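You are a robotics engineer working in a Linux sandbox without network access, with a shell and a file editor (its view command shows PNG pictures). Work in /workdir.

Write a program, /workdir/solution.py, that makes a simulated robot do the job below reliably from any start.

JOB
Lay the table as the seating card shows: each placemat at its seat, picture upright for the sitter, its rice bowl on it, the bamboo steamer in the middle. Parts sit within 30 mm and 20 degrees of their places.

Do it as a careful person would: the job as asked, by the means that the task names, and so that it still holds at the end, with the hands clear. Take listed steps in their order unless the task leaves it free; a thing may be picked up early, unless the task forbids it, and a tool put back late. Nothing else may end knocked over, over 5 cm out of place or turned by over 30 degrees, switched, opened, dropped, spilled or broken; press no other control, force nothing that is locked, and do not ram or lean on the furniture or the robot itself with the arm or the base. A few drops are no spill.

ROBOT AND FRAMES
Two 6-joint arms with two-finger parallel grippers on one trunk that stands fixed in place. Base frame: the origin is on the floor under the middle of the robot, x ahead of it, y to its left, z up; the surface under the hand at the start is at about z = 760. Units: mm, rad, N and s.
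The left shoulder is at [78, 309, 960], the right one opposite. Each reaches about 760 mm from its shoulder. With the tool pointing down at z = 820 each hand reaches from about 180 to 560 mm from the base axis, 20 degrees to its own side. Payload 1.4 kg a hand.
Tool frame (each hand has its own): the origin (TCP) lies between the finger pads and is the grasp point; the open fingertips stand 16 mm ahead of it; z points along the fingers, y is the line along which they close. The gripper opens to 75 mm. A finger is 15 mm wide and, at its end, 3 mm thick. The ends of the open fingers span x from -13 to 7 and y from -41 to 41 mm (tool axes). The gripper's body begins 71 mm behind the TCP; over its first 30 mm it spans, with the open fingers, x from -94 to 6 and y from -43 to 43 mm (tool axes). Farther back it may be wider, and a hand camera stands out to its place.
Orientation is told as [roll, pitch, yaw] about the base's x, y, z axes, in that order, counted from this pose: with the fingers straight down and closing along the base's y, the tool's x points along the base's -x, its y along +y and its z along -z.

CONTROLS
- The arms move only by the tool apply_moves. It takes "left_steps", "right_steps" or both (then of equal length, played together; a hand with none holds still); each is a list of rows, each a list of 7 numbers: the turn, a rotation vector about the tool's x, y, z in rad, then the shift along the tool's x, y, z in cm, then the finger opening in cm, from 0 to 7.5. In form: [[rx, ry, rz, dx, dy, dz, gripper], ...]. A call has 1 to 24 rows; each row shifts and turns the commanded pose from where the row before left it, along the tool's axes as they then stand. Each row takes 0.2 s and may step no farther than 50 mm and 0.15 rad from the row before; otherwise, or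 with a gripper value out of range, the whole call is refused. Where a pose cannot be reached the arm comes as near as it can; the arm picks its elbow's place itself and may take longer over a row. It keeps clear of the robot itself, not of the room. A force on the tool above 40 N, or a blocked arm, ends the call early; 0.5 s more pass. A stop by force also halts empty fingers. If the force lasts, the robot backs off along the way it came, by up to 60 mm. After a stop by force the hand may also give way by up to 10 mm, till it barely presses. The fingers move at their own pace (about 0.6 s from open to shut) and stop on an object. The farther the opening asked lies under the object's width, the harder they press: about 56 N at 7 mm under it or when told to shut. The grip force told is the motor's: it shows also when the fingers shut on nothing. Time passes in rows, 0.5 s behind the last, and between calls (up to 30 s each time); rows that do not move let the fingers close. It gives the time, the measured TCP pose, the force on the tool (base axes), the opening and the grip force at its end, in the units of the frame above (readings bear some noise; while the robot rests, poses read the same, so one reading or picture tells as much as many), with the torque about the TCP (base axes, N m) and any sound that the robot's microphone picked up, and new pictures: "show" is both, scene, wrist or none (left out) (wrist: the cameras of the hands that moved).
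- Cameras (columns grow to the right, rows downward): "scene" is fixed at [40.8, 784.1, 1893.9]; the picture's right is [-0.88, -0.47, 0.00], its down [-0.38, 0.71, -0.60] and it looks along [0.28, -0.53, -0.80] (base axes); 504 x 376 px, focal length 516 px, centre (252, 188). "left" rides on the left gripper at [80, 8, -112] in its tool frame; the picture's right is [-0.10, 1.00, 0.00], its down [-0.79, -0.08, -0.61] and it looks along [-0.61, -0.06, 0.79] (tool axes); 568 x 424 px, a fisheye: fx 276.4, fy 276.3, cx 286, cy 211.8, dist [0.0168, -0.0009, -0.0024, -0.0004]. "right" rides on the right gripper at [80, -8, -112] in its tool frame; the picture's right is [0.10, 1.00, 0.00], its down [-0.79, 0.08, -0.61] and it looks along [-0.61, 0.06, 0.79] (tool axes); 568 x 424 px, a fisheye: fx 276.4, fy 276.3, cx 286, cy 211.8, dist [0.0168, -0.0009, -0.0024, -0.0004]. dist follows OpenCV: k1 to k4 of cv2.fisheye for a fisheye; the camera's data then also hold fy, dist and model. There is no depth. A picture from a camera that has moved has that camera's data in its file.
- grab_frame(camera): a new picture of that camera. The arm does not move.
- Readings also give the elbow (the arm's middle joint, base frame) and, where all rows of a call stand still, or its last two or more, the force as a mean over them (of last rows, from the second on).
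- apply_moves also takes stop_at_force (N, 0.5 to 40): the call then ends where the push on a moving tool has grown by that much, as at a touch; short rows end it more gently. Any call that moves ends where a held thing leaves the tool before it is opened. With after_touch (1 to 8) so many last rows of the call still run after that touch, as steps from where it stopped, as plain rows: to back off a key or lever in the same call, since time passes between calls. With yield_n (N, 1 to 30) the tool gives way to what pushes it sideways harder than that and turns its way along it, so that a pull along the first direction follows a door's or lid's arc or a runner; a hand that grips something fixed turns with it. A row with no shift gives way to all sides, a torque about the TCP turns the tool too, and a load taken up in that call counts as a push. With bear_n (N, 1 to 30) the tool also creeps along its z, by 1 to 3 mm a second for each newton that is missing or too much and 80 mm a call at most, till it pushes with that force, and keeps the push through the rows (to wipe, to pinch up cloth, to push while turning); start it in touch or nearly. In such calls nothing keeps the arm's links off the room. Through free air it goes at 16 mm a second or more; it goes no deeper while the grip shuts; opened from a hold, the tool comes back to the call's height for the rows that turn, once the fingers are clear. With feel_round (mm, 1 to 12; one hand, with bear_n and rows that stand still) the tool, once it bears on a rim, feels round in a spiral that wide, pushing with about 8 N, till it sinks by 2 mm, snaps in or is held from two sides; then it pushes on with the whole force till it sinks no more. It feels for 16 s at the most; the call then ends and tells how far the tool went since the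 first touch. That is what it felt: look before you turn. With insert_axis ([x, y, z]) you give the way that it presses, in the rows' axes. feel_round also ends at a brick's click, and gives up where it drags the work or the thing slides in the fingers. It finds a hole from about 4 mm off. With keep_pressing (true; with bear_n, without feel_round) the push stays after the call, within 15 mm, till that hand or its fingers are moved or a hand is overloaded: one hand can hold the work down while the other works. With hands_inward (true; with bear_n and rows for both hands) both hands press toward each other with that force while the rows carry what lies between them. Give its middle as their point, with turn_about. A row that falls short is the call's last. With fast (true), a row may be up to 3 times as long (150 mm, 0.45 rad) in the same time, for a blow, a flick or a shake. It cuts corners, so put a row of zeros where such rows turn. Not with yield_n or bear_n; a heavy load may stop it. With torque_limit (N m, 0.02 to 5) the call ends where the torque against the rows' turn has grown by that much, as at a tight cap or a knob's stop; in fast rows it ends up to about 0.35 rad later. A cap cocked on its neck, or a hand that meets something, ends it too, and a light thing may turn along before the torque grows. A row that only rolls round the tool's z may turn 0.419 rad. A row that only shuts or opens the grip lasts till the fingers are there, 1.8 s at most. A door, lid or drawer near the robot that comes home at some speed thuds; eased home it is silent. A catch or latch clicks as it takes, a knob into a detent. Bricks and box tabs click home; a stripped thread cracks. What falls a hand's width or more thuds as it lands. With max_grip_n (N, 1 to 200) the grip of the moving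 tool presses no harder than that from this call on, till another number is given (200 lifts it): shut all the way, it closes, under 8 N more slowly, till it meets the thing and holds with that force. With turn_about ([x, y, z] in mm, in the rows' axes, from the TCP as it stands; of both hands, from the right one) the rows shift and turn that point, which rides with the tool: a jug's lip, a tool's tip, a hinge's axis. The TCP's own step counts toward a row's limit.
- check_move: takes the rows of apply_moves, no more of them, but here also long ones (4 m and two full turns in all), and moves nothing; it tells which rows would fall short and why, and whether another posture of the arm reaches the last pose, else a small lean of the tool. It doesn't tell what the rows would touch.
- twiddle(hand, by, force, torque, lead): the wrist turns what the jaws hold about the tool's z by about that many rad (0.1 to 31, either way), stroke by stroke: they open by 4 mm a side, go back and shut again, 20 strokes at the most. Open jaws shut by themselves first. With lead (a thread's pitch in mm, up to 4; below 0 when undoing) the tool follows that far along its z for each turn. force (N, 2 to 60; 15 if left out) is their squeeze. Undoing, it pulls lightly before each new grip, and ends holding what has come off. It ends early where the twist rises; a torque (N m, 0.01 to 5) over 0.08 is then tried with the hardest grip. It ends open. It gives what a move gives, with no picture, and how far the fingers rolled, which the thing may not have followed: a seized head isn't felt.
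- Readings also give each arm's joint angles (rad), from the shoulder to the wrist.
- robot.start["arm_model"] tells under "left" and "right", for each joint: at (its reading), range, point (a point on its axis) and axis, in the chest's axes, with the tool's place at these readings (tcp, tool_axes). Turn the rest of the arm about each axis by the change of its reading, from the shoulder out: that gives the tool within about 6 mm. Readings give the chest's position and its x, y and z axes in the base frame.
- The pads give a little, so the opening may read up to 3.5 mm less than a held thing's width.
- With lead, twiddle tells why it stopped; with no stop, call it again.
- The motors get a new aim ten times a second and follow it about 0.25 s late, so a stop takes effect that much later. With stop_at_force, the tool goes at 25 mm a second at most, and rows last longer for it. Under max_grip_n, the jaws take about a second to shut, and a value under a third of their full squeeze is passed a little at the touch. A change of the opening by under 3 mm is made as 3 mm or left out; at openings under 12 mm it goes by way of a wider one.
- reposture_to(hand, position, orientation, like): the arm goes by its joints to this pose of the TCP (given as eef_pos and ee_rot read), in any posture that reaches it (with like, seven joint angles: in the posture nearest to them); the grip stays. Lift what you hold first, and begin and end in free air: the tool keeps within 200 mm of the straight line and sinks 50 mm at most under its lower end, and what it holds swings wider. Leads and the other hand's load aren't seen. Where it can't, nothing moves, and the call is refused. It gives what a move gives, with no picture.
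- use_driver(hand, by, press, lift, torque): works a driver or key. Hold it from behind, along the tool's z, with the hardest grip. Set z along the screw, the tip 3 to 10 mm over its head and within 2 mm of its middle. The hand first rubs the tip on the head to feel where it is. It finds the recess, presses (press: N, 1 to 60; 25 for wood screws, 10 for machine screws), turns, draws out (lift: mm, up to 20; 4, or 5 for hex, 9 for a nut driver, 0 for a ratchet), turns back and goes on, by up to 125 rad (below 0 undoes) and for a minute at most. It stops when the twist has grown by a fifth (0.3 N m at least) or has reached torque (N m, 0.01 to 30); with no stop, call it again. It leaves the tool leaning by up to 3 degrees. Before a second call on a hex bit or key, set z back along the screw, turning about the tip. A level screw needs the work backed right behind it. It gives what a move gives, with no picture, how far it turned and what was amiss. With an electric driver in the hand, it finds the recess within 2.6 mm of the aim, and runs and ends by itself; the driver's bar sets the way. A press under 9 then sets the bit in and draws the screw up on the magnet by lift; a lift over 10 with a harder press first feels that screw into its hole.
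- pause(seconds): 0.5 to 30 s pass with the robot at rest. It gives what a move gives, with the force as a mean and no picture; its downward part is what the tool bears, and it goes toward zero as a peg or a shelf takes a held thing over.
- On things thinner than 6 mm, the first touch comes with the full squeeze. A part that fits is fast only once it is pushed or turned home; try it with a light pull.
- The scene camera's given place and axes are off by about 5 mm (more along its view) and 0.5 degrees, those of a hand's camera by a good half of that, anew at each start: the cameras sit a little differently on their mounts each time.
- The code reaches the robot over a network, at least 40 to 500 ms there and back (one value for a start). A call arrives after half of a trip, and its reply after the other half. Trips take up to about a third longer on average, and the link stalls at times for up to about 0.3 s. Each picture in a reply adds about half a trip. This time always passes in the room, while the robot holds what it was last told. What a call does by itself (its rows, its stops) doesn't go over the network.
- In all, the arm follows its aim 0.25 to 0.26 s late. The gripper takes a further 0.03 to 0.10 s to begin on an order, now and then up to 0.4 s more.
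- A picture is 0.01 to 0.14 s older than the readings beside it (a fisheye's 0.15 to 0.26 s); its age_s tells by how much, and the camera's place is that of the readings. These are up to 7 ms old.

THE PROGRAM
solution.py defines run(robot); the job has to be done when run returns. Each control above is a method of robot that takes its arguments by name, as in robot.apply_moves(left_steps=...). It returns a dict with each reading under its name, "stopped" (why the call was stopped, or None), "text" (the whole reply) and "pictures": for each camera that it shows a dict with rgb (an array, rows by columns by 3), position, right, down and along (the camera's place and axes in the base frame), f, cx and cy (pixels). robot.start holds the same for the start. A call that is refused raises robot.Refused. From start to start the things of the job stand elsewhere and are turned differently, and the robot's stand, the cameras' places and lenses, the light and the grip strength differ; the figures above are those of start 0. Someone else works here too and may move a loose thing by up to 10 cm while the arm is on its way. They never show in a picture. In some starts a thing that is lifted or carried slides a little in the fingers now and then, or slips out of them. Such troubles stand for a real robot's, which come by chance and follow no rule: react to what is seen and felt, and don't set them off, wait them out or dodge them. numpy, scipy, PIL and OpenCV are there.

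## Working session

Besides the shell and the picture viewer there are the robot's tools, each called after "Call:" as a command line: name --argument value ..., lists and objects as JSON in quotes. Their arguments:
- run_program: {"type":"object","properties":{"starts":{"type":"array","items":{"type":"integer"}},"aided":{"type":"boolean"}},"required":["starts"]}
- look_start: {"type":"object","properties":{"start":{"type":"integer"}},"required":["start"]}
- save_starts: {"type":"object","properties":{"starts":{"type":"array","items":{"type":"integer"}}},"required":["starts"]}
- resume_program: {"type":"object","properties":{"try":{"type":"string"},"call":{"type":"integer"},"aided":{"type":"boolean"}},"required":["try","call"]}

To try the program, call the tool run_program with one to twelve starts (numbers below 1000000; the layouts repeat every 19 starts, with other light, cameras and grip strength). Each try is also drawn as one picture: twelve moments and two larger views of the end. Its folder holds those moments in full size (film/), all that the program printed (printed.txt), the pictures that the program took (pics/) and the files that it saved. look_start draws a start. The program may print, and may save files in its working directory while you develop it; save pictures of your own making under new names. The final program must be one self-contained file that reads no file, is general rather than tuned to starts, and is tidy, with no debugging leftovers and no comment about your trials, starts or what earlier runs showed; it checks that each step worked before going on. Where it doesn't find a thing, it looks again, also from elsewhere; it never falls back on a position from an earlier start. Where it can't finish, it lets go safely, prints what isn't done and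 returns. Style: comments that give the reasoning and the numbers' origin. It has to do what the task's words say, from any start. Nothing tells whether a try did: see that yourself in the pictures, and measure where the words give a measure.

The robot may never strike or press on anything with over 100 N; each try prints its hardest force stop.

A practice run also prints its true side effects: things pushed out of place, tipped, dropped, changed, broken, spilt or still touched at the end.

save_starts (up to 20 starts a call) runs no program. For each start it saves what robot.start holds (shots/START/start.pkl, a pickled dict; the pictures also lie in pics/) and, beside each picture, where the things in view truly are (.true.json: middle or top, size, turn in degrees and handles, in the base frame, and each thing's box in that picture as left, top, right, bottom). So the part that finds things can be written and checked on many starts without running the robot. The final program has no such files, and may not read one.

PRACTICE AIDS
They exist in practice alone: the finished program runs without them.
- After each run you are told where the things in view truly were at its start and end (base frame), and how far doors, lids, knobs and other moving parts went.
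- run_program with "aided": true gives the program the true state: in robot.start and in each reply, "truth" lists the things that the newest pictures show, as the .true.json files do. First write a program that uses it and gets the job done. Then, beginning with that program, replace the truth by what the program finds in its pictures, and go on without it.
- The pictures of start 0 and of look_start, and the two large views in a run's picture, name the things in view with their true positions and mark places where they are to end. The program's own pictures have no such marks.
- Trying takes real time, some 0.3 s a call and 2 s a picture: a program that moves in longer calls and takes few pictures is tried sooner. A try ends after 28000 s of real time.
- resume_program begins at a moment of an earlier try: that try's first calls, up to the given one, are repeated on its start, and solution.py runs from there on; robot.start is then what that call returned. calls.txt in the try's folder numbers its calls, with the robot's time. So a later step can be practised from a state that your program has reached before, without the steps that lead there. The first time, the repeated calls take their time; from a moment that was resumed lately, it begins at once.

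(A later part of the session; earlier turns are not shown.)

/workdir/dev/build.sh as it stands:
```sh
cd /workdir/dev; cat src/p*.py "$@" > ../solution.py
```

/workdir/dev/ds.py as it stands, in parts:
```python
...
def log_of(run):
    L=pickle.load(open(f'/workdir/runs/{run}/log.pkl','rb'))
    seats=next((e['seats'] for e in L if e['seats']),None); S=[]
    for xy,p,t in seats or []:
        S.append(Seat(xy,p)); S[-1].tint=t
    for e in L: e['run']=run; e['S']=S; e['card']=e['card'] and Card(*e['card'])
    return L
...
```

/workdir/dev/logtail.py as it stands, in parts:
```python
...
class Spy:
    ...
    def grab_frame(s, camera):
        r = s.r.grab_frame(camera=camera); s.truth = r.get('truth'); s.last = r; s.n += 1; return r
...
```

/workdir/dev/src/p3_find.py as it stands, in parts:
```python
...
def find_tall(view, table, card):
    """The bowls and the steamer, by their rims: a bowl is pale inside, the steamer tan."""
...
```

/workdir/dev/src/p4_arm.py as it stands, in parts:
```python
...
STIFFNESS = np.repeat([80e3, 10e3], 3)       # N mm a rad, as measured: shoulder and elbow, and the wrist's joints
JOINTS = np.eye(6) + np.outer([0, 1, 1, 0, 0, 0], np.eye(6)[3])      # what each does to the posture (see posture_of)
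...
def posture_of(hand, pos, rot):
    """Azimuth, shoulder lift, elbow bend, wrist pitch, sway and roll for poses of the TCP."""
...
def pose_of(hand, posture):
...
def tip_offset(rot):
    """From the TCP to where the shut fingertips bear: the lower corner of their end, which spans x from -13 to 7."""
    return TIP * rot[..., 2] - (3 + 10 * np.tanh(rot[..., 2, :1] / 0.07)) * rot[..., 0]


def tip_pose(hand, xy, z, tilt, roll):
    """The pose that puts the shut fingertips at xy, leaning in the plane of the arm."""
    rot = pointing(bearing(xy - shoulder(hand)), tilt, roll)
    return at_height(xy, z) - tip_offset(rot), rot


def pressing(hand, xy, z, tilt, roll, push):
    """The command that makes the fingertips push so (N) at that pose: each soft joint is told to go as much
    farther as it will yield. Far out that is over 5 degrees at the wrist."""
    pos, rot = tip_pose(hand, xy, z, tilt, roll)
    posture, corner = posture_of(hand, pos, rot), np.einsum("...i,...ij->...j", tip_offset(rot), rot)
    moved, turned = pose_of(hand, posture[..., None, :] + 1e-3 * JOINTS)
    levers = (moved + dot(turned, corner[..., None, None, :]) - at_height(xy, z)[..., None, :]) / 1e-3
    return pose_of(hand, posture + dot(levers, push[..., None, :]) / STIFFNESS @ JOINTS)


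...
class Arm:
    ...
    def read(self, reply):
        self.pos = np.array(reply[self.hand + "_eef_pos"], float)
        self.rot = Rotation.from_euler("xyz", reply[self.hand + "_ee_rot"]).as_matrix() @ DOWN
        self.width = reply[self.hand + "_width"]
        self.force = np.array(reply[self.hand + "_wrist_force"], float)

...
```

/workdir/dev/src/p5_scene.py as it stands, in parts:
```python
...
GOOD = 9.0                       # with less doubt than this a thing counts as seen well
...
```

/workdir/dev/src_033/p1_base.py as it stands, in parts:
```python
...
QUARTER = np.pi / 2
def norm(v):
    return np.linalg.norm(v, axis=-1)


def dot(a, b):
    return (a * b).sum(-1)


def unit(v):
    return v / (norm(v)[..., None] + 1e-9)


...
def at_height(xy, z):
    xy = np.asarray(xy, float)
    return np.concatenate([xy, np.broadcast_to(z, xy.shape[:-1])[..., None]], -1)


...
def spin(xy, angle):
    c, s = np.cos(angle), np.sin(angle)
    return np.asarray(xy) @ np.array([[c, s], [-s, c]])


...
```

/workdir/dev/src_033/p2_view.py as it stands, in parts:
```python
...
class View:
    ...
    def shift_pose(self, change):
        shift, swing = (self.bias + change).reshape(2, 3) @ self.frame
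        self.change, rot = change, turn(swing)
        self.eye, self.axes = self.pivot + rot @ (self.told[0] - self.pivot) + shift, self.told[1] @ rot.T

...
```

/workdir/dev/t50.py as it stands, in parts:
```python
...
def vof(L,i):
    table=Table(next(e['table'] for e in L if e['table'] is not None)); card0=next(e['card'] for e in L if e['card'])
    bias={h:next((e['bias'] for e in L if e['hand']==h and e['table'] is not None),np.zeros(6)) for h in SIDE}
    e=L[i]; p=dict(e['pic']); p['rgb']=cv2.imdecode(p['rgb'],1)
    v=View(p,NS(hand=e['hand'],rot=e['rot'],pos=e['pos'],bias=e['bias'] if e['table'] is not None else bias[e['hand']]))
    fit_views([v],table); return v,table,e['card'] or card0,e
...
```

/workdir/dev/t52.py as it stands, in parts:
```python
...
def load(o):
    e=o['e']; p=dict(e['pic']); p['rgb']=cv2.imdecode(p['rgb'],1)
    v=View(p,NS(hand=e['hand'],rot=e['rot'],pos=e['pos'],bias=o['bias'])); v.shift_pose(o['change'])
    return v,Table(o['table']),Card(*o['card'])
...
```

```bash
cd /workdir; for s in 21 27; do echo == $s; grep -n -B7 -A2 "HINDERED" runs/034_start$s/dbg.txt | cut -c1-400; done; grep -c HINDERED runs/034_*/dbg.txt
```

```text
== 21
82-  slide err [-8. -9.] lead [-22.   2.] z 767 F 11
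83-  look#36 r brown[485  -3]a-99/3d[139  -8] rabbit[524  80]a-27d[-6 -6] dog[518 -94]a-54/1d[-7  4] ERR pink b[536.  77.]z762t0 map mat[ 500 -111] da0
84-  look#37 r ERR pink b[536.  77.]z762t0 map mat[ 502 -114] da0
85-STEP 10 c192 t362 peel a mat off r brown[489  -3]a-99/3 to [342. -10.]  press [-52. -30.] rho 60 move [-160.    4.] tilt 0.00 rolls [1. 2.]
86-  hover [] None
87-  bare 1296 0
88-  slide err [ 0. -3.] lead [-5.  0.] z 769 F 9
89:  HINDERED ['time: 376.0', "right joints allow a turn about the tool's z of: [0.524, -3.665]", 'stops so far: 1, the hardest at 40 N', 'stopped in row 5 (right hand): the force on the tool passed its limit at 40 N (the readings are from after the stop); the commanded pose is now the measured one'] [343. -26. 781.] [301. -45. 765.] [ 39.  40.  90. 187.   1.  80.]
90-  look#39 r brown[439 -13]a-84/3d[97 13] ERR pink b[535.  77.]z762t0 map mat[ 499 -109] da0
91-  look#40 r ERR pink b[535.  77.]z762t0 map mat[ 502 -112] da0
== 27
97-  look#38 l ERR pink b[549. 142.]z762t0 map None da0
98-STEP 13 c214 t371 drag a mat to its seat l cat[459 -28]a-48 to [276.  25.] turn -51 press [ 19. -72.] rho 75 move [-249.   66.] tilt 0.30 rolls [-2. -1.]
99-  hover [] None
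100-  bare 639 0
101-  slide err [-6.  3.] lead [-5.  2.] z 761 F 10
102-  slide err [-1.  2.] lead [-10.   5.] z 760 F 6
103-  slide err [-2.  3.] lead [-10.   7.] z 759 F 6
104:  HINDERED ['time: 391.4', "left hand out of reach, approached as far as the arm can: row 1 (row 1: the arm would meet the robot's body; short by 10.0 mm and 0.035 rad)", "left joints allow a turn about the tool's z of: [0.0, -0.698]"] [298. -41. 774.] [212.  -9. 757.] [-56.  30. 111. 168.  -3. -65.]
105:  HINDERED ['time: 396.1', 'left hand out of reach, approached as far as the arm can: row 11 (row 11: joint 4 at its end (1 is at the shoulder); short by 7.0 mm and 0.052 rad)', "left joints allow a turn about the tool's z of: [2.094, -2.094]"] [300. -12. 962.] [310. -13. 991.] [-53.  35.  42. 173.   3.   2.]
106-  look#40 r steamer[ 312 -280]d[ 1 11] ERR cat pl[314.  43.]z762t0 map cat[298 -41] da0 pink b[549. 142.]z762t0 map None da0
107-STEP 14 c231 t402 park a bowl r bowl[ 313 -468] to [ 273. -526.]  
--
247-  look#89 l bowl[279  18]d[ 0 -9]
248-  look#90 r bowl[273  26]d[-6  8]
249-STEP 32 c548 t903 set a steamer in its place r steamer[ 313 -284] to [498.  39.]  
250-  hover [('steamer', array([ 312., -286.]), 5)] [-1. -2.]
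251-  grasp [-1.  2. -1.] width 3.2
252-  carried [ -6. -12.  -3.] sag 7.2999999999999545 width 3.2
253-  set [-1. -0.  2.] width 3.2
254:  HINDERED ['time: 928.5', "right hand out of reach, approached as far as the arm can: row 1 (row 1: the arm can't take that pose from this posture; short by 0.0 mm and 0.07 rad)", "right joints allow a turn about the tool's z of: [0.698, -3.316]"] [444. -32. 806.] [452. -17. 802.] [ 30.  56.  48. 177.   1.  69.]
255-  look#92 r -steamer[444 -32] +steamer[501  29] bowl[273  15]d[  0 -10] brown[ 672 -237]a-0d[ 3 -8] cat[281  18]a-6d[ 1 -9] bowl[ 687 -236]d[  3 -17]
256-  look#93 r
runs/034_start21/dbg.txt:1
runs/034_start23/dbg.txt:1
runs/034_start25/dbg.txt:0
runs/034_start27/dbg.txt:3
runs/034_start28/dbg.txt:0
runs/034_start29/dbg.txt:0
runs/034_start30/dbg.txt:1
runs/034_start32/dbg.txt:5
runs/034_start33/dbg.txt:1
runs/034_start34/dbg.txt:0
runs/034_start36/dbg.txt:0
runs/034_start37/dbg.txt:1
```

```bash
cd /workdir; sed -n 186,189p runs/034_start32/dbg.txt | cut -c1-250; awk '$1>=388 && $1<=404' runs/034_start32/calls.txt | cut -c1-260; ls runs/034_start32 runs/034_start32/film; sed -n 76,84p runs/034_start21/dbg.txt | cut -c1-250
```

```text
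  slide err [-4.  4.] lead [-2.  2.] z 760 F 4
  look#59 r brown[ 671 -325]a-3d[-3 10]
  card (array([745., -69.]), np.float64(7.568983654116518)) expected [746. -70.] 7.3967399049457345
STEP 22 c388 t612 drag a mat to its seat r cat[ 579 -152]a-51 to [274. -77.] turn -43 press [  0. -52.] rho 52 move [-343.   91.] tilt 0.10 rolls [-2.  1.]
388 612.5 s grab_frame
389 616.9 s apply_moves
390 616.9 s grab_frame
391 618.5 s apply_moves
392 619.9 s apply_moves
393 621.8 s apply_moves
394 623.4 s apply_moves
395 625.2 s apply_moves
396 626.8 s apply_moves
397 628.3 s apply_moves
398 629.9 s apply_moves
399 631.5 s apply_moves
400 633.0 s apply_moves
401 634.0 s apply_moves
402 635.1 s apply_moves
403 636.9 s apply_moves
404 638.7 s apply_moves
runs/034_start32:
calls.txt
dbg.txt
film
film.png
log.pkl
pics
printed.txt
solution.py

runs/034_start32/film:
00_0s.png
01_47s.png
02_83s.png
03_127s.png
04_177s.png
05_250s.png
06_386s.png
07_528s.png
08_687s.png
09_808s.png
10_944s.png
11_1091s.png
STEP 9 c174 t329 peel a mat off r brown[529  14]a-111/3 to [345.   5.]  press [-52. -30.] rho 60 move [-200.    5.] tilt 0.05 rolls [1. 2.]
  hover [] None
  bare 1320 0
  slide err [-1. -2.] lead [-5.  0.] z 773 F 7
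  slide err [-0.  5.] lead [-6. -1.] z 765 F 7
  slide err [-19.  -2.] lead [-6.  3.] z 766 F 10
  slide err [-8. -9.] lead [-22.   2.] z 767 F 11
  look#36 r brown[485  -3]a-99/3d[139  -8] rabbit[524  80]a-27d[-6 -6] dog[518 -94]a-54/1d[-7  4] ERR pink b[536.  77.]z762t0 map mat[ 500 -111] da0
  look#37 r ERR pink b[536.  77.]z762t0 map mat[ 502 -114] da0
```

```bash
cd /workdir/dev; cat > t57.py <<'EOF'
exec(open('ds.py').read())
np.set_printoptions(precision=2)
def comp(hand,xy,tilt,roll,z=764.):
    pos,rot=tip_pose(hand,xy,z,tilt,roll)
    posture,corner=posture_of(hand,pos,rot),np.einsum("...i,...ij->...j",tip_offset(rot),rot)
    moved,turned=pose_of(hand,posture[...,None,:]+1e-3*JOINTS)
    lev=(moved+dot(turned,corner[...,None,None,:])-at_height(xy,z)[...,None,:])/1e-3
    return lev.T@np.diag(1/STIFFNESS)@lev
def rep(tag,hand,xy,d,tilt,roll):
    C=comp(hand,np.array(xy,float),tilt,roll); d=at_height(unit(np.array(d,float)),0.)
    print(tag,'Czz %.2f Czd %.2f Cdd %.2f  rise per N at mu .6: %.2f, mu 1: %.2f'%(C[2,2],C[2]@d,d@C@d,C[2,2]-.6*C[2]@d,C[2,2]-C[2]@d))
rep('s32','right',(249,-100),(-343,91),.1,.66)
rep('s32 tilt .3','right',(249,-100),(-343,91),.3,.66)
rep('s32 early','right',(450,-160),(-343,91),.1,-1)
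rep('s21','right',(380,-30),(-1,0),0,1.3)
rep('s20 22','left',(323,55),(1,-1),.2,1)
for r in (250,330,420,520,620):
    for tilt in (0,.2,.4,.6):
        print(r,tilt,end=': ')
        for roll in (0,.8,1.5):
            C=comp('left',np.array([60.+r,300]),tilt,roll)
            print('| zz %.2f zr %5.2f zt %5.2f'%(C[2,2],C[2,0],C[2,1]),end=' ')
        print()
EOF
python3 t57.py; grep -h -A9 "STEP.*cat.*tilt 0.0" ../runs/03[34]*/dbg.txt | grep "STEP\|slide" | cut -c1-170 | head -70
```

```text
s32 Czz 1.22 Czd -0.17 Cdd 6.14  rise per N at mu .6: 1.32, mu 1: 1.39
s32 tilt .3 Czz 1.48 Czd -0.97 Cdd 6.37  rise per N at mu .6: 2.06, mu 1: 2.45
s32 early Czz 2.64 Czd -1.91 Cdd 7.50  rise per N at mu .6: 3.79, mu 1: 4.55
s21 Czz 2.67 Czd -0.88 Cdd 8.00  rise per N at mu .6: 3.20, mu 1: 3.55
s20 22 Czz 2.17 Czd 2.46 Cdd 9.43  rise per N at mu .6: 0.69, mu 1: -0.29
250 0: | zz 1.05 zr  0.22 zt  0.00 | zz 1.06 zr  0.55 zt  0.43 | zz 1.10 zr  1.27 zt  0.54 
250 0.2: | zz 1.00 zr  1.52 zt  0.00 | zz 1.15 zr  1.87 zt  0.41 | zz 1.45 zr  2.69 zt  0.36 
250 0.4: | zz 1.45 zr  3.07 zt  0.00 | zz 1.68 zr  3.26 zt  0.22 | zz 2.17 zr  3.77 zt  0.11 
250 0.6: | zz 2.35 zr  4.33 zt  0.00 | zz 2.54 zr  4.24 zt -0.03 | zz 2.99 zr  4.22 zt -0.15 
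330 0: | zz 1.68 zr  0.51 zt  0.00 | zz 1.70 zr  0.85 zt  0.43 | zz 1.75 zr  1.58 zt  0.55 
330 0.2: | zz 1.64 zr  1.79 zt  0.00 | zz 1.80 zr  2.17 zt  0.44 | zz 2.11 zr  3.02 zt  0.42 
330 0.4: | zz 2.08 zr  3.33 zt  0.00 | zz 2.34 zr  3.58 zt  0.30 | zz 2.87 zr  4.16 zt  0.24 
330 0.6: | zz 2.98 zr  4.58 zt  0.00 | zz 3.25 zr  4.62 zt  0.12 | zz 3.84 zr  4.79 zt  0.04 
420 0: | zz 2.62 zr  0.77 zt  0.00 | zz 2.64 zr  1.12 zt  0.43 | zz 2.71 zr  1.87 zt  0.56 
420 0.2: | zz 2.60 zr  2.06 zt  0.00 | zz 2.76 zr  2.47 zt  0.47 | zz 3.09 zr  3.34 zt  0.47 
420 0.4: | zz 3.05 zr  3.62 zt  0.00 | zz 3.33 zr  3.90 zt  0.36 | zz 3.91 zr  4.55 zt  0.32 
420 0.6: | zz 3.97 zr  4.89 zt  0.00 | zz 4.29 zr  5.00 zt  0.21 | zz 4.97 zr  5.27 zt  0.16 
520 0: | zz 3333.33 zr 29860.46 zt -89.18 | zz 1208.63 zr 10568.63 zt -620.63 | zz 4.03 zr  1.95 zt  0.59 
520 0.2: | zz 3.92 zr  2.14 zt  0.00 | zz 4.11 zr  2.62 zt  0.50 | zz 4.47 zr  3.58 zt  0.51 
520 0.4: | zz 4.42 zr  3.83 zt  0.00 | zz 4.73 zr  4.16 zt  0.40 | zz 5.34 zr  4.86 zt  0.39 
520 0.6: | zz 5.39 zr  5.17 zt  0.00 | zz 5.74 zr  5.33 zt  0.28 | zz 6.48 zr  5.68 zt  0.24 
620 0: | zz 48378.53 zr 514210.59 zt -341.08 | zz 41348.27 zr 431045.91 zt -19942.87 | zz 27628.45 zr 276029.30 zt -18440.22 
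620 0.2: | zz 29831.66 zr 272962.65 zt -281.44 | zz 19632.66 zr 183869.82 zt -11057.81 | zz 5568.27 zr 54761.84 zt -4124.31 
620 0.4: | zz 4849.62 zr 43756.58 zt -114.79 | zz 1515.03 zr 14708.89 zt -988.86 | zz 7.05 zr  4.85 zt  0.46 
620 0.6: | zz 7.08 zr  5.18 zt  0.00 | zz 7.48 zr  5.42 zt  0.34 | zz 8.29 zr  5.88 zt  0.32 
STEP 22 c360 t581 drag a mat to its seat r cat[ 394 -138]a-57 to [274. -23.] turn -50 press [ 37. -65.] rho 75 move [-190.  120.] tilt 0.00 rolls [-2.  1.]
  slide err [2. 2.] lead [-4.  3.] z 762 F 6
  slide err [-8.  2.] lead [-4.  4.] z 762 F 7
  slide err [-9. -2.] lead [-10.   6.] z 763 F 10
  slide err [-3. -1.] lead [-17.   5.] z 765 F 12
STEP 23 c375 t605 drag a mat to its seat r cat[295 -33]a-0 to [274. -23.] turn -0 press [ 30. -18.] rho 35 move [-22.  11.] tilt 0.20 rolls [-1. -0.]
STEP 26 c440 t786 drag a mat to its seat r cat[372 -50]a-30 to [269.  24.] turn -29 press [ 53. -53.] rho 75 move [-143.   61.] tilt 0.00 rolls [-2. -0.]
  slide err [-5.  4.] lead [-5.  1.] z 764 F 8
  slide err [-6. -2.] lead [-8.  5.] z 765 F 8
  slide err [-2.  1.] lead [-13.  -1.] z 765 F 8
STEP 27 c453 t808 drag a mat to its seat l cat[288  26]a12 to [269.  24.] turn 3 press [38. 65.] rho 75 move [-24.  -0.] tilt 0.20 rolls [1. 0.]
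STEP 21 c336 t697 drag a mat to its seat r cat[407 -93]a-45 to [272.  17.] turn -44 press [ 53. -53.] rho 75 move [-197.   98.] tilt 0.00 rolls [-2.  1.]
  slide err [-1. -1.] lead [-5.  2.] z 763 F 8
  slide err [-9.  2.] lead [-6.  1.] z 764 F 8
  slide err [-2. -0.] lead [-13.   3.] z 765 F 9
  slide err [-3.  1.] lead [-14.   3.] z 767 F 10
STEP 22 c351 t726 drag a mat to its seat l cat[300  11]a12 to [272.  17.] turn 12 press [38. 65.] rho 75 move [-44.  13.] tilt 0.00 rolls [1. 1.]
  slide err [-14.   7.] lead [-5.  1.] z 765 F 8
STEP 23 c370 t765 set a bowl in its place r bowl[ 283 -422] to [ 679. -244.]  
STEP 32 c571 t1018 drag a mat to its seat r cat[ 467 -149]a-60 to [321. -30.] turn -60 press [-38. -65.] rho 75 move [-184.  186.] tilt 0.00 rolls [-2.  1.]
  slide err [-6. -2.] lead [-4.  4.] z 763 F 5
  slide err [-3.  1.] lead [-8.  3.] z 763 F 9
  slide err [-7.  7.] lead [-10.   2.] z 764 F 8
  slide err [-2.  4.] lead [-16.   8.] z 765 F 12
STEP 33 c587 t1045 drag a mat to its seat l cat[326 -47]a-3 to [321. -30.] turn -1 press [-37.  37.] rho 52 move [-4. 18.] tilt 0.20 rolls [0. 1.]
STEP 18 c334 t594 drag a mat to its seat l cat[274 -52]a-12 to [273. -29.] turn -9 press [-65.  38.] rho 75 move [ 7. 34.] tilt 0.00 rolls [-1. -1.]
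  slide err [-2. 11.] lead [1. 5.] z 763 F 7
STEP 19 c355 t632 park a bowl l bowl[341 535] to [223. 522.]  
STEP 24 c419 t660 drag a mat to its seat l cat[269 -98]a-12 to [274. -77.] turn -9 press [-38.  65.] rho 75 move [16. 26.] tilt 0.00 rolls [-1. -1.]
  slide err [ 5. 11.] lead [0. 5.] z 763 F 9
STEP 25 c434 t684 park a bowl l bowl[253 176] to [281. 203.]  
STEP 23 c391 t672 drag a mat to its seat r cat[ 434 -164]a-45 to [271. -76.] turn -43 press [ 32. -55.] rho 64 move [-211.   83.] tilt 0.00 rolls [-2.  1.]
  slide err [-5. -1.] lead [-4.  2.] z 765 F 6
  slide err [-7.  0.] lead [-8.  1.] z 764 F 7
  slide err [-3.  3.] lead [-14.  -1.] z 764 F 7
  slide err [-12.  -1.] lead [-16.  -4.] z 765 F 11
STEP 24 c409 t705 set a bowl in its place r bowl[ 287 -601] to [ 673. -335.]  
STEP 17 c321 t606 drag a mat aside r cat[ 490 -121]a-57 to [ 435. -162.] turn -32 press [ 53. -53.] rho 75 move [-92. -62.] tilt 0.00 rolls [-1. -1.]
  slide err [-9. -1.] lead [-4. -3.] z 764 F 10
  slide err [-6. -7.] lead [-12.   2.] z 764 F 11
STEP 18 c335 t630 drag a mat aside r cat[ 457 -160] to [ 425. -163.] turn -0 press [0. 0.] rho 0 move [-32.  -2.] tilt 0.20 rolls [-0.  0.]
  slide err [-16.  -3.] lead [-5. -0.] z 762 F 9
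```

```bash
cd /workdir; cat > solution.py <<'EOF'
import cv2
def run(robot):
    print(robot.start["text"][:1500])
    for c in ("scene", "right", "left"):
        r = robot.grab_frame(camera=c)
        cv2.imwrite(f"x_{c}.png", r["pictures"][c]["rgb"][..., ::-1])
EOF
```

```text
(no output)
```

Call:
resume_program --try "034_start32" --call 401 --aided true

```text
start 32: the program ran to its end; ended at 634 s after 3 calls; force stops 0; side effects: none; picture: runs/035_start32/film.png
truly, at the start (base frame, mm): cat placemat middle [507.0, -172.0, 762.0], turned -19.0 degrees; rice bowl middle [255.0, 169.0, 789.0], turned -91.0 degrees; rabbit placemat middle [532.0, 17.0, 766.0], turned -149.0 degrees; rice bowl middle [251.0, 345.0, 789.0], turned 129.0 degrees; pink bear placemat middle [541.0, 20.0, 762.0], turned 96.0 degrees; rice bowl middle [504.0, 270.0, 789.0], turned -121.0 degrees; brown bear placemat middle [487.0, -92.0, 770.0], turned -157.0 degrees; rice bowl middle [321.0, -561.0, 789.0], turned 82.0 degrees; dog placemat middle [526.0, -156.0, 766.0], turned 56.0 degrees; rice bowl middle [317.0, -281.0, 789.0], turned 95.0 degrees; bamboo steamer middle [552.0, -415.0, 786.0], turned -131.0 degrees
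truly, at the end (base frame, mm): cat placemat middle [317.0, -54.0, 762.0], turned -75.0 degrees; rice bowl middle [255.0, 169.0, 789.0], turned -91.0 degrees; rabbit placemat middle [484.0, 430.0, 762.0], turned 176.0 degrees; rice bowl middle [251.0, 345.0, 789.0], turned 129.0 degrees; pink bear placemat middle [644.0, 231.0, 762.0], turned 97.0 degrees; rice bowl middle [336.0, 482.0, 789.0], turned -100.0 degrees; brown bear placemat middle [675.0, -319.0, 762.0], turned 97.0 degrees; dog placemat middle [540.0, -566.0, 762.0], turned -3.0 degrees; rice bowl middle [281.0, -325.0, 789.0], turned 99.0 degrees; bamboo steamer middle [324.0, -476.0, 786.0], turned -40.0 degrees
time: 634.0
left_eef_pos: [376.5, 397.1, 982.1]
left_ee_rot: [0.04, 0.012, 0.366]
left_wrist_force: [0.8, 0.7, -0.1]
left_wrist_torque: [0.0, 0.0, 0.03]
left_width: 74.6
left_grasp_force: 0.1
left_joint angles: [-0.288, 0.417, 0.0, 1.311, 1.428, 1.611, 0.079]
left_elbow: [181.9, 336.1, 1200.7]
right_eef_pos: [269.8, -110.2, 781.1]
right_ee_rot: [0.072, -0.253, 0.199]
right_wrist_force: [23.5, -6.4, 10.6]
right_wrist_torque: [0.13, 3.01, 1.61]
right_width: 0.0
right_grasp_force: 38.5
right_joint angles: [0.696, 0.279, 0.0, 2.382, 0.223, 1.627, 0.482]
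right_elbow: [131.1, -241.1, 1214.0]
right joints allow a turn about the tool's z of: [1.222, -1.222]
chest position: [-0.0, -0.1, 960.1]
chest axes: [[1.0, 0.0, 0.0], [0.0, 1.0, 0.0], [0.0, 0.0, 1.0]]
```

```bash
cd /workdir; python3 -c "
import cv2,numpy as np
a=[cv2.resize(cv2.imread(f'runs/035_start32/x_{c}.png'),(760,568),interpolation=cv2.INTER_CUBIC) for c in ('scene','right')]
cv2.imwrite('dev/a.png',np.hstack(a))"; sh dev/build.sh logtail.py
```

```text
(no output)
```

View /workdir/dev/a.png

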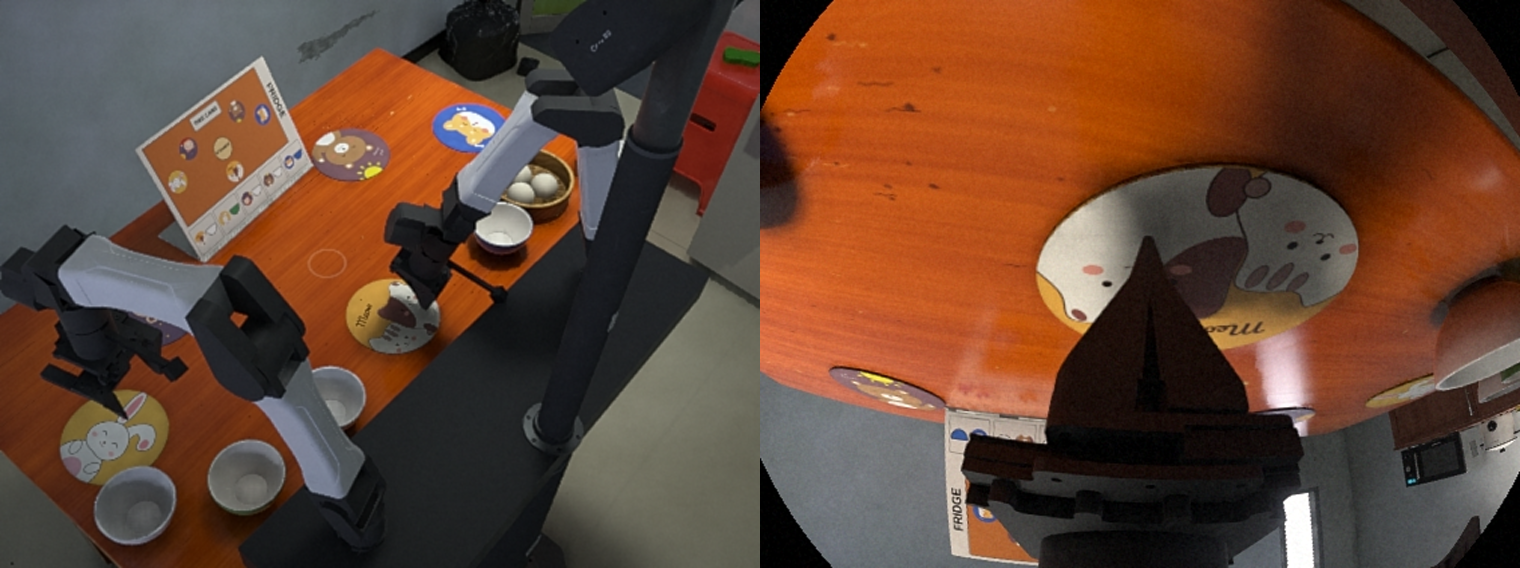

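```bash
cd /workdir; grep -h -B4 -A7 "HINDERED" runs/034_start30/dbg.txt runs/034_start33/dbg.txt runs/034_start23/dbg.txt runs/034_start37/dbg.txt| cut -c1-330; for s in 30 34 36; do echo == $s; python3 - <<EOF
L=open('/workdir/runs/034_start$s/dbg.txt').read().split('STEP')
for k,b in enumerate(L):
    if ('bowl' in b.split('\n')[0] or 'steamer' in b.split('\n')[0]) and 'carried' not in b and k: print('STEP'+b[:700]+'STEP'+L[k+1][:420])
EOF
done
```

```text
  slide err [-12.  -3.] lead [-5.  0.] z 761 F 9
  slide err [-6. -4.] lead [-14.  -2.] z 761 F 7
  slide err [-4. -5.] lead [-19.  -4.] z 760 F 7
  slide err [-1. -4.] lead [-22.  -7.] z 760 F 8
  HINDERED ['time: 351.5', "right hand out of reach, approached as far as the arm can: row 6 (row 6: the arm would meet the robot's body; short by 6.0 mm and 0.017 rad)", "right joints allow a turn about the tool's z of: [0.873, 0.0]"] [241. -80. 776.] [240. -83. 786.] [ 41.  12. 129. 164.   2.  60.]
  look#33 r cat[247 -20]a-9d[-23   2] ERR pink b[567. 107.]z762t0 map None da0
  look#34 l ERR pink b[567. 107.]z762t0 map None da0
STEP 10 c184 t366 drag a mat to its seat l cat[245 -20]a-9 to [271. -22.] turn -7 press [38. 65.] rho 75 move [34. -7.] tilt 0.20 rolls [0. 1.]
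  hover [] None
  bare 1272 0
  slide err [13. -4.] lead [ 5. -1.] z 766 F 13
  look#36 l brown[457 274]a-21d[ -5 -16] cat[282 -25]d[11 -3] ERR pink b[567. 107.]z762t0 map None da0
--
  look#10 r ERR pink b[538.  47.]z762t0 map mat[ 484 -141] da0
STEP 2 c50 t95 park a steamer r steamer[ 479 -400] to [ 314. -423.]  
  hover [('steamer', array([ 478., -400.]), 5)] [-1. -0.]
  grasp [-1. -0. -1.] width 3.6
  HINDERED ['time: 112.5', "right joints allow a turn about the tool's z of: [1.745, -2.443]", 'stopped in row 10 (right hand): the held thing left the tool; the commanded pose is now the measured one'] [ 351. -343.  834.] [ 354. -346.  837.] [ -9.  23.  96. 181.  -3.  16.]
  look#12 r -steamer[ 351 -343] +steamer[ 372 -410] ERR pink b[538.  47.]z762t0 map mat[ 481 -141] da0
STEP 3 c65 t119 park a steamer r steamer[ 372 -410] to [ 314. -423.]  
  hover [('steamer', array([ 372., -410.]), 5)] [-0.  0.]
  grasp [ 2.  1. -1.] width 4.0
  carried [ 2. -1. -0.] sag 8.200000000000045 width 3.6
  set [ 2.  0. -2.] width 3.6
  look#14 r ERR pink b[538.  47.]z762t0 map mat[ 480 -142] da0
--
MAP bowl[294 171] bowl[317 398] brown[497 -31]a-102/4 rabbit[557  69]a-18 dog[ 521 -109]/1 mat[ 502 -121] mat[483 -19]/2 bowl[ 317 -243] bowl[ 350 -483] bowl[506 269] steamer[ 573 -351] bias [ 1.  0. -0.  0. -2. -0.] [ 0.  1.  1. -0.  2.  0.]
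STEP 0 c13 t26 park a bowl l bowl[506 269] to [380. 272.]  
  hover [('bowl', array([508., 275.]), 4)] [2. 6.]
  grasp [-0.  1. -3.] width 11.9
  HINDERED ['time: 54.8', "left joints allow a turn about the tool's z of: [2.793, -1.396]", 'stopped in row 7 (left hand): the held thing left the tool; the commanded pose is now the measured one'] [407. 224. 839.] [399. 223. 839.] [-17.  42.  69. 192.  17. -36.]
  look#6 l -mat[483 -19]/2 -bowl[407 224] +bowl[418 316] brown[488 -33]a-102/3d[-9 -2] ERR pink b[563.  70.]z762t0 map mat[ 498 -116] da0
  look#7 r ERR pink b[563.  70.]z762t0 map mat[ 498 -116] da0
STEP 1 c31 t69 park a bowl r bowl[ 346 -482] to [ 317. -583.]  
  hover [('bowl', array([ 342., -485.]), 4)] [-4. -3.]
  grasp [-0. -0. -0.] width 11.9
  carried [-1. -1.  4.] sag 6.2000000000000455 width 8.8
  set [-2. -2. -6.] width 8.8
--
  slide err [-13.  -4.] lead [-5.  0.] z 763 F 8
  slide err [-5. -2.] lead [-16.  -2.] z 763 F 7
  slide err [-4. -5.] lead [-20.  -3.] z 764 F 8
  slide err [-1. -5.] lead [-23.  -6.] z 764 F 8
  HINDERED ['time: 288.3', "right hand out of reach, approached as far as the arm can: row 5 (row 5: the arm would meet the robot's body; short by 7.0 mm and 0.017 rad)", "right joints allow a turn about the tool's z of: [1.222, 0.0]"] [238. -38. 781.] [236. -40. 791.] [ 50.  17. 119. 163.  -0.  43.]
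  look#28 r cat[242  32]a-27d[-28   7] ERR pink b[554. 184.]z762t0 map None da0
  look#29 l ERR pink b[554. 184.]z762t0 map None da0
STEP 9 c172 t301 turn a mat l cat[240  36]a-27 to [331.  45.] turn -25 press [38. 65.] rho 75 move [116. -13.] tilt 0.20 rolls [1. 1.]
  hover [] None
  bare 1203 0
  slide err [17. -5.] lead [ 5. -1.] z 764 F 13
  slide err [-8.  3.] lead [18. -5.] z 765 F 9
== 30
STEP 1 c30 t62 park a steamer r steamer[ 502 -380] to [ 327. -533.]  
  hover [('steamer', array([ 506., -385.]), 5)] [ 5. -5.]
  grasp [-0. -1. -2.] width 0.0
  look#9 r -steamer[ 502 -380] +steamer[ 591 -379] dog[466 -37]a-21/1d[-11  -9] ERR pink b[567. 106.]z762t0 map mat[442 -42] da0
  look#10 l brown[465  43]a-81/3d[ 2 10] ERR pink b[567. 106.]z762t0 map mat[446 -35] da0
STEP 2 c43 t85 park a bowl l bowl[476 336] to [328. 278.]  
  hover [('bowl', array([474., 332.]), 4)] [-2. -4.]
  grasp [-1. -2. -4.] width 13.4
  carried [ 2. -1.  2.] sag 5.2000000000000455 width 11.7
  set [ 1. -2. -6.] width 11.7
  look#12 l bowl[240 178]d[1 8] bowl[331 291]d[ 3 13] ERR pink b[567. 106.]z762t0 map mat[441 -39] da0
  look#13 r ERR pink b[567. 106.]z762t0 map mat[441 -39] da0

== 34
STEP 31 c554 t1043 set a bowl in its place l bowl[708 271] to [696. 269.]  
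  hover [('bowl', array([697., 275.]), 4)] [-11.   4.]
  look#87 l
STEP 32 c562 t1060 set a bowl in its place l bowl[709 272] to [682. 267.]  
  hover [('bowl', array([712., 289.]), 5)] [ 3. 17.]
  grasp [ 1. -0.  1.] width 12.0
  carried [-9.  4.  3.] sag 19.0 width 9.0
  set [ 2.  1. -3.] width 8.8
  look#89 l bowl[698 279]d[16 12]
  look#90 r

== 36
STEP 31 c530 t892 set a bowl in its place l bowl[674 236] to [655. 226.]  
  hover [('bowl', array([662., 228.]), 4)] [-12.  -8.]
  look#83 l
STEP 32 c538 t907 set a bowl in its place l bowl[674 236] to [636. 217.]  
  hover [('bowl', array([666., 242.]), 5)] [-7.  6.]
  grasp [ 2. -3.  6.] width 11.5
  carried [-11.   5.  -7.] sag 8.100000000000023 width 5.1
  set [-1.  0.  8.] width 5.1
  look#85 l bowl[639 230]d[ 3 13]

STEP 34 c570 t960 set a bowl in its place l bowl[651 212] to [656. 227.]  
  hover [('bowl', array([639., 203.]), 5)] [-12.  -9.]
  look#89 l
STEP 35 c578 t974 set a bowl in its place l bowl[650 212] to [661. 242.]  
  hover [('bowl', array([639., 204.]), 5)] [-11.  -8.]
  grasp [ 5.  1. 11.] width 4.8
  carried [-12.   1.  -6.] sag 6.7999999999999545 width 4.2
  set [ 2. -2. 10.] width 4.2
  look#91 l bowl[663 230]d[  1 -12]
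  look#92 r
Traceback (most recent call last):
  File "<stdin>", line 3, in <module>
IndexError: list index out of range
```

```bash
cd /workdir/dev; cat > t58.py <<'EOF'
exec(open('t50.py').read().split("if __name__")[0])
from multiprocessing import Pool
def prep(run):
    L=log_of(run); out=[]
    for i,e in enumerate(L):
        if e['table'] is None or e['tag'] not in ('look_from','last_look') or i<len(L)-36: continue
        v,table,card,e=vof(L,i)
        if e['tag']=='last_look': v.shift_pose(np.zeros(6))
        T=np.array([t['centre'] for t in e['truth'] if 'bowl' in t['name'] or 'steamer' in t['name']])
        for t in find_tall(v,table,card):
            k=norm(T[:,:2]-t.xy).argmin()
            if t.doubt<GOOD+2: out.append(dict(run=run,i=i,tag=e['tag'],hand=e['hand'],kind=t.kind,doubt=t.doubt,xy=t.xy,true=T[k],eye=v.eye,edges=sorted(v.edges),change=v.change,table=table.values))
    return out
if __name__=='__main__':
    runs=[r.split('/')[-2] for r in sorted(glob.glob('/workdir/runs/034*/log.pkl'))]
    with Pool(2) as P: S=sum(P.map(prep,runs),[])
    pickle.dump(S,open('/tmp/E.pkl','wb')); print(len(S))
EOF
time python3 t58.py; cat > t59.py <<'EOF'
exec(open('ds.py').read())
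S=pickle.load(open('/tmp/E.pkl','rb'))
CL=np.array([(568,-12),(520,-15),(520,42),(522,-66)])
for r in sorted({s['run'] for s in S}):
    t=next(s['table'] for s in S if s['run']==r); c=CL[norm(CL-t[:2]).argmin()]
    E=np.array([s['xy']-s['true'][:2] for s in S if s['run']==r and s['tag']=='look_from' and s['doubt']<GOOD])
    print(r,'table err',t[:2]-c,'yaw %.1f'%np.degrees(t[2]),t[3:],'mean map err',E.mean(0),'sd',E.std(0))
for tag in ('look_from','last_look'):
  for lo,hi in ((0,100),(100,200),(200,300),(300,500)):
    for on in (0,1):
        A=[s for s in S if s['tag']==tag and s['kind']=='bowl' and (s['true'][2]>791)==on and lo<=norm(s['xy']-s['eye'][:2])<hi]
        if len(A)<3: continue
        u=np.array([unit(s['xy']-s['eye'][:2]) for s in A]); e=np.array([s['xy']-s['true'][:2] for s in A])
        print(tag,lo,hi,'onmat',on,len(A),'radial %.1f +- %.1f  tang %.1f +- %.1f'%(dot(e,u).mean(),dot(e,u).std(),dot(e,spin(u,QUARTER)).mean(),dot(e,spin(u,QUARTER)).std()),'doubt %.1f'%np.mean([s['doubt'] for s in A]))
from collections import Counter
for ed in Counter(tuple(s['edges']) for s in S if s['tag']=='look_from'):
    e=np.array([s['xy']-s['true'][:2] for s in S if s['tag']=='look_from' and tuple(s['edges'])==ed and s['doubt']<GOOD]).reshape(-1,2)
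    if len(e): print(ed,len(e),'mean',e.mean(0),'rms %.1f max %.1f'%(np.sqrt((e**2).sum(1).mean()),norm(e).max()))
EOF
python3 t59.py
```

```text
672
034_start21 table err [-3.3 -2.7] yaw 3.2 [ 699.2 1235.2] mean map err [-1.8 -0.9] sd [3.4 4.3]
034_start23 table err [-0.6 -5.8] yaw 3.1 [ 702.5 1241.8] mean map err [ 0.5 -4. ] sd [3.5 2.7]
034_start25 table err [-1.5 -4. ] yaw 1.8 [ 698.  1240.1] mean map err [ 1.2 -6.4] sd [9.1 4.9]
034_start27 table err [-3.8 -1.5] yaw 3.7 [ 699.1 1238.7] mean map err [ 0.4 -0.1] sd [2.1 4.9]
034_start28 table err [-0.  -5.2] yaw 3.3 [ 698.8 1240.2] mean map err [2.9 0.8] sd [2.2 3.1]
034_start29 table err [-8.1  1.4] yaw 2.9 [ 700.  1240.3] mean map err [-3.9 -0.7] sd [3.3 4.5]
034_start30 table err [-4.5  4. ] yaw 3.5 [ 699.1 1239.9] mean map err [-0.5  0.2] sd [3.1 3.7]
034_start32 table err [-6.   1.1] yaw 3.0 [ 700.6 1240.6] mean map err [ 1.1 -2.4] sd [3.9 4.3]
034_start33 table err [-5.3  5.4] yaw 2.9 [ 702.8 1242.6] mean map err [-2.2  0.1] sd [5.6 5.5]
034_start34 table err [-1.7 -2.4] yaw 3.3 [ 699.  1239.7] mean map err [-0.5 -1.6] sd [5.4 2.6]
034_start36 table err [0.3 4.6] yaw 3.1 [ 699.7 1241.1] mean map err [ 5.7 -0.9] sd [3.7 3.9]
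034_start37 table err [-6.1 -5.5] yaw 3.4 [ 704.  1240.6] mean map err [-2.  -1.7] sd [3.8 3.6]
look_from 0 100 onmat 0 63 radial -1.8 +- 4.4  tang -0.8 +- 3.9 doubt 3.9
look_from 0 100 onmat 1 18 radial -0.9 +- 4.1  tang 1.8 +- 5.9 doubt 3.0
look_from 100 200 onmat 0 29 radial 0.9 +- 4.4  tang 0.2 +- 4.3 doubt 6.3
look_from 100 200 onmat 1 68 radial 2.7 +- 4.5  tang -1.2 +- 4.4 doubt 3.6
look_from 200 300 onmat 0 6 radial -0.1 +- 5.1  tang -1.4 +- 3.6 doubt 7.2
look_from 200 300 onmat 1 98 radial 2.9 +- 4.0  tang -2.5 +- 3.9 doubt 4.1
look_from 300 500 onmat 0 6 radial 0.7 +- 4.4  tang 3.3 +- 4.4 doubt 9.9
look_from 300 500 onmat 1 113 radial 3.8 +- 4.5  tang -1.8 +- 4.1 doubt 6.7
last_look 0 100 onmat 0 7 radial 0.4 +- 4.3  tang -1.3 +- 5.2 doubt 9.6
last_look 100 200 onmat 0 64 radial -0.0 +- 6.2  tang -1.2 +- 5.8 doubt 4.9
last_look 100 200 onmat 1 47 radial 3.9 +- 5.6  tang -2.8 +- 5.8 doubt 4.5
last_look 200 300 onmat 0 13 radial 6.6 +- 10.0  tang -1.8 +- 4.0 doubt 5.6
last_look 200 300 onmat 1 6 radial 3.4 +- 4.9  tang -3.2 +- 4.7 doubt 7.4
last_look 300 500 onmat 1 18 radial 2.9 +- 14.3  tang -2.8 +- 6.5 doubt 6.5
(0, 2, 3) 32 mean [ 0.6 -1.5] rms 6.2 max 15.2
(1, 2) 19 mean [-6.   0.2] rms 7.6 max 16.1
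(0, 1) 112 mean [-0.  -1.8] rms 5.4 max 14.9
(0, 3) 103 mean [ 2.7 -2.9] rms 7.5 max 18.8
(0, 1, 3) 48 mean [ 3.2 -2.4] rms 7.5 max 14.8
(2, 3) 13 mean [-3.9 -1.1] rms 10.9 max 32.2
(2,) 17 mean [-0.8 -0.7] rms 7.2 max 15.4
(0, 1, 2) 37 mean [-3.7  0.6] rms 7.1 max 14.1
(0, 1, 2, 3) 25 mean [-1.4  0. ] rms 5.8 max 9.9
(0, 2) 21 mean [-1.1 -2. ] rms 7.7 max 16.3
(0,) 1 mean [-1.2  4.3] rms 4.4 max 4.4
(3,) 6 mean [-3.2  2.7] rms 7.0 max 12.2
() 3 mean [-10.6   8. ] rms 13.3 max 13.7
real	2m6.250s
user	3m48.102s
sys	0m18.200s
```

```bash
cd /workdir/dev; cat > final.py <<'EOF'
"""Errors at the end of a run against the table cluster, from the last truth of each thing in log.pkl."""
import sys,pickle,glob,numpy as np
CL=np.array([(568,-12),(520,-15),(520,42),(522,-66)]); a=np.radians(3.3); R=np.array([[np.cos(a),np.sin(a)],[-np.sin(a),np.cos(a)]])
SEAT=dict(cat=((-243,0),-87),rabbit=((-11,499),-177),dog=((-11,-500),3),pink=((145,278),93),brown=((145,-279),93))
def errors(mats,bowls,steamer):
    c=CL[np.linalg.norm(CL-np.mean([mats['rabbit'][0],mats['dog'][0]],0)-(11,0),axis=1).argmin()]; out=[]; worst=0; wa=0
    for k,(l,y) in SEAT.items():
        g=c+np.array(l)@R; e=np.linalg.norm(mats[k][0]-g); da=(mats[k][1]-y+180)%360-180
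        b=min(bowls,key=lambda b:np.linalg.norm(b-g)); eb=np.linalg.norm(b-g); em=np.linalg.norm(b-mats[k][0])
        out.append(f'{k[:3]} {e:2.0f}/{da:3.0f} b{eb:2.0f}/{em:2.0f}'); worst=max(worst,e,eb,em); wa=max(wa,abs(da))
    e=np.linalg.norm(steamer-c-np.array((-27,0))@R); e0=np.linalg.norm(steamer-c)
    return ' | '.join(out)+f' | st {e:2.0f}/{e0:2.0f} | worst {max(worst,e):.0f} mm {wa:.0f} deg'
if __name__=='__main__':
  for f in sorted(sum((glob.glob(f'/workdir/runs/{r}*/log.pkl') for r in sys.argv[1:]),[])):
    L=pickle.load(open(f,'rb')); mats={}; bowls=[]; st=None; cards=[]
    for e in L:
        for t in e['truth'] or []:
            xy=np.array(t['centre'][:2])
            if t['name'].endswith('mat'): mats[t['name'].split()[0]]=(xy,t['yaw'])
            elif 'steamer' in t['name']: st=xy
            elif 'bowl' in t['name']: bowls=[b for b in bowls if np.linalg.norm(b-xy)>100]+[xy]
            elif 'card' in t['name']: cards.append((xy,t['yaw']))
    print(f.split('/')[-2][4:].ljust(8),errors(mats,bowls,st),'card %.0f/%.0f'%(np.linalg.norm(cards[-1][0]-cards[0][0]),cards[-1][1]-cards[0][1]))
EOF
python3 final.py 033 034
```

```text
start16  cat 11/ -3 b15/ 8 | rab 17/ -4 b17/ 5 | dog 10/  6 b 9/10 | pin 14/  1 b12/ 3 | bro  6/ -3 b14/10 | st 20/12 | worst 20 mm 6 deg card 34/8
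start20  cat  5/  4 b 5/ 7 | rab 20/  4 b12/15 | dog 12/ -5 b 9/ 5 | pin 21/  6 b12/11 | bro 15/ -3 b 5/17 | st  5/24 | worst 21 mm 6 deg card 38/4
start24  cat  5/ -2 b11/ 7 | rab  6/ -9 b 9/ 6 | dog  4/  4 b10/11 | pin 18/ 10 b 5/14 | bro 23/ -1 b25/ 3 | st 11/30 | worst 25 mm 10 deg card 25/0
start7   cat 22/  0 b28/11 | rab  2/  1 b 8/ 6 | dog 21/-11 b12/ 9 | pin  7/ -4 b 8/ 2 | bro 12/  4 b12/ 1 | st 23/27 | worst 28 mm 11 deg card 34/2
start21  cat 16/  3 b14/ 8 | rab  1/  8 b 3/ 2 | dog  1/ -3 b10/10 | pin  7/  9 b 6/ 8 | bro  4/  4 b 6/10 | st 25/21 | worst 25 mm 9 deg card 8/1
start23  cat 10/  6 b 7/ 4 | rab  9/ -8 b10/ 1 | dog  4/ -4 b 3/ 2 | pin 19/  3 b 5/14 | bro  7/  4 b 7/13 | st 17/18 | worst 19 mm 8 deg card 42/-11
start25  cat  8/  7 b10/ 9 | rab  7/  2 b13/ 8 | dog 10/  1 b18/14 | pin  4/ -4 b 4/ 7 | bro 11/  2 b14/10 | st  9/18 | worst 18 mm 7 deg card 16/2
start27  cat  5/  6 b 9/ 9 | rab  2/  8 b 4/ 3 | dog  4/  0 b 9/ 5 | pin  4/ -3 b 9/ 8 | bro  9/  0 b 1/10 | st  9/20 | worst 10 mm 8 deg card 19/6
start28  cat 11/  3 b17/ 7 | rab  9/  0 b 6/ 8 | dog  6/  2 b 8/13 | pin  3/  4 b 4/ 3 | bro 13/  2 b17/ 4 | st 20/16 | worst 20 mm 4 deg card 0/0
start29  cat  6/  7 b 6/ 9 | rab  6/  5 b 4/ 4 | dog  9/  0 b 7/ 4 | pin  6/ -5 b10/ 4 | bro 13/ -4 b13/ 3 | st  3/24 | worst 13 mm 7 deg card 1/0
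start30  cat 16/  0 b13/ 7 | rab  8/  7 b14/ 9 | dog  4/ -7 b 4/ 9 | pin 11/ -8 b 6/ 7 | bro  8/  0 b 2/ 6 | st 10/20 | worst 16 mm 8 deg card 0/0
start32  cat 17/  7 b 4/17 | rab  2/ -7 b 8/ 7 | dog  0/ -6 b13/13 | pin 13/  4 b 4/12 | bro 19/  4 b11/11 | st  7/20 | worst 19 mm 7 deg card 0/0
start33  cat  8/  7 b 8/ 4 | rab  1/ -7 b 6/ 7 | dog  9/ -3 b12/ 5 | pin  9/  3 b 9/ 4 | bro 10/  2 b 6/ 9 | st 15/15 | worst 15 mm 7 deg card 15/4
start34  cat  2/ -6 b 9/ 9 | rab  8/  1 b12/ 4 | dog  9/-11 b 7/ 8 | pin  3/  4 b 7/10 | bro 10/  5 b12/ 5 | st  9/18 | worst 12 mm 11 deg card 21/-2
start36  cat  5/  7 b 9/ 4 | rab  5/  8 b 7/11 | dog  7/ -2 b 5/ 2 | pin 14/ -4 b14/ 1 | bro  7/ -7 b17/11 | st 18/ 9 | worst 18 mm 8 deg card 15/1
start37  cat  3/-11 b 5/ 8 | rab  5/  1 b 1/ 6 | dog 12/ -9 b10/ 3 | pin  6/ -4 b 9/11 | bro 12/  0 b 7/12 | st 12/21 | worst 12 mm 11 deg card 5/2
```

```bash
cd /workdir; awk '$1>=192 && $1<=204' runs/034_start21/calls.txt | cut -c1-200; cat > solution.py <<'EOF'
import cv2
def run(robot):
    print("\n".join(l for l in robot.start["text"].split("\n") if not l.startswith(("left","chest"))))
    for c in ("scene", "right", "left"):
        r = robot.grab_frame(camera=c)
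        cv2.imwrite(f"x_{c}.png", r["pictures"][c]["rgb"][..., ::-1])
EOF
```

```text
192 361.7 s grab_frame
193 364.8 s apply_moves
194 365.0 s grab_frame
195 366.9 s apply_moves
196 368.4 s apply_moves
197 370.6 s apply_moves
198 371.9 s apply_moves
199 374.0 s apply_moves
200 376.0 s apply_moves
201 377.9 s apply_moves
202 381.0 s apply_moves
203 381.3 s grab_frame
204 386.2 s apply_moves
```

Call:
resume_program --try "034_start21" --call 200 --aided true

```text
start 21: the program ran to its end; ended at 377 s after 3 calls; force stops 1, the hardest at 40 N; side effects: none; picture: runs/036_start21/film.png
truly, at the start (base frame, mm): cat placemat middle [505.0, -114.0, 762.0], turned -18.0 degrees; rice bowl middle [320.0, 211.0, 789.0], turned -109.0 degrees; rabbit placemat middle [527.0, 75.0, 766.0], turned -148.0 degrees; rice bowl middle [353.0, 378.0, 789.0], turned 166.0 degrees; pink bear placemat middle [536.0, 77.0, 762.0], turned 97.0 degrees; rice bowl middle [546.0, 325.0, 789.0], turned -88.0 degrees; brown bear placemat middle [484.0, -35.0, 770.0], turned -156.0 degrees; rice bowl middle [376.0, -467.0, 789.0], turned -16.0 degrees; dog placemat middle [524.0, -98.0, 766.0], turned 57.0 degrees; rice bowl middle [313.0, -235.0, 789.0], turned -7.0 degrees; bamboo steamer middle [589.0, -389.0, 786.0], turned -50.0 degrees
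truly, at the end (base frame, mm): cat placemat middle [504.0, -114.0, 762.0], turned -18.0 degrees; rice bowl middle [320.0, 211.0, 789.0], turned -109.0 degrees; rabbit placemat middle [527.0, 75.0, 766.0], turned -149.0 degrees; rice bowl middle [353.0, 378.0, 789.0], turned 166.0 degrees; pink bear placemat middle [535.0, 77.0, 762.0], turned 97.0 degrees; rice bowl middle [364.0, 535.0, 789.0], turned -50.0 degrees; brown bear placemat middle [445.0, -17.0, 770.0], turned -180.0 degrees; rice bowl middle [403.0, -346.0, 789.0], turned 1.0 degrees; dog placemat middle [522.0, -97.0, 766.0], turned 58.0 degrees; rice bowl middle [313.0, -235.0, 789.0], turned -7.0 degrees; bamboo steamer middle [379.0, -526.0, 786.0], turned -82.0 degrees
time: 376.0
right_eef_pos: [342.4, -25.8, 781.1]
right_ee_rot: [0.033, -0.007, -0.738]
right_wrist_force: [0.5, 1.1, 0.0]
right_wrist_torque: [0.02, -0.06, -0.03]
right_width: 0.0
right_grasp_force: 0.0
right_joint angles: [0.66, 0.672, 0.0, 1.752, 0.684, 1.573, 1.4]
right_elbow: [205.0, -186.9, 1167.0]
right joints allow a turn about the tool's z of: [0.524, -3.665]
stops so far: 1, the hardest at 40 N
stopped in row 5 (right hand): the force on the tool passed its limit at 40 N (the readings are from after the stop); the commanded pose is now the measured one
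```

```bash
cd /workdir; python3 -c "
import cv2,numpy as np
a=[cv2.resize(cv2.imread(f'runs/036_start21/x_{c}.png'),(760,568),interpolation=cv2.INTER_CUBIC) for c in ('scene','right')]
cv2.imwrite('dev/a.png',np.hstack(a))"; sh dev/build.sh logtail.py
```

```text
(no output)
```

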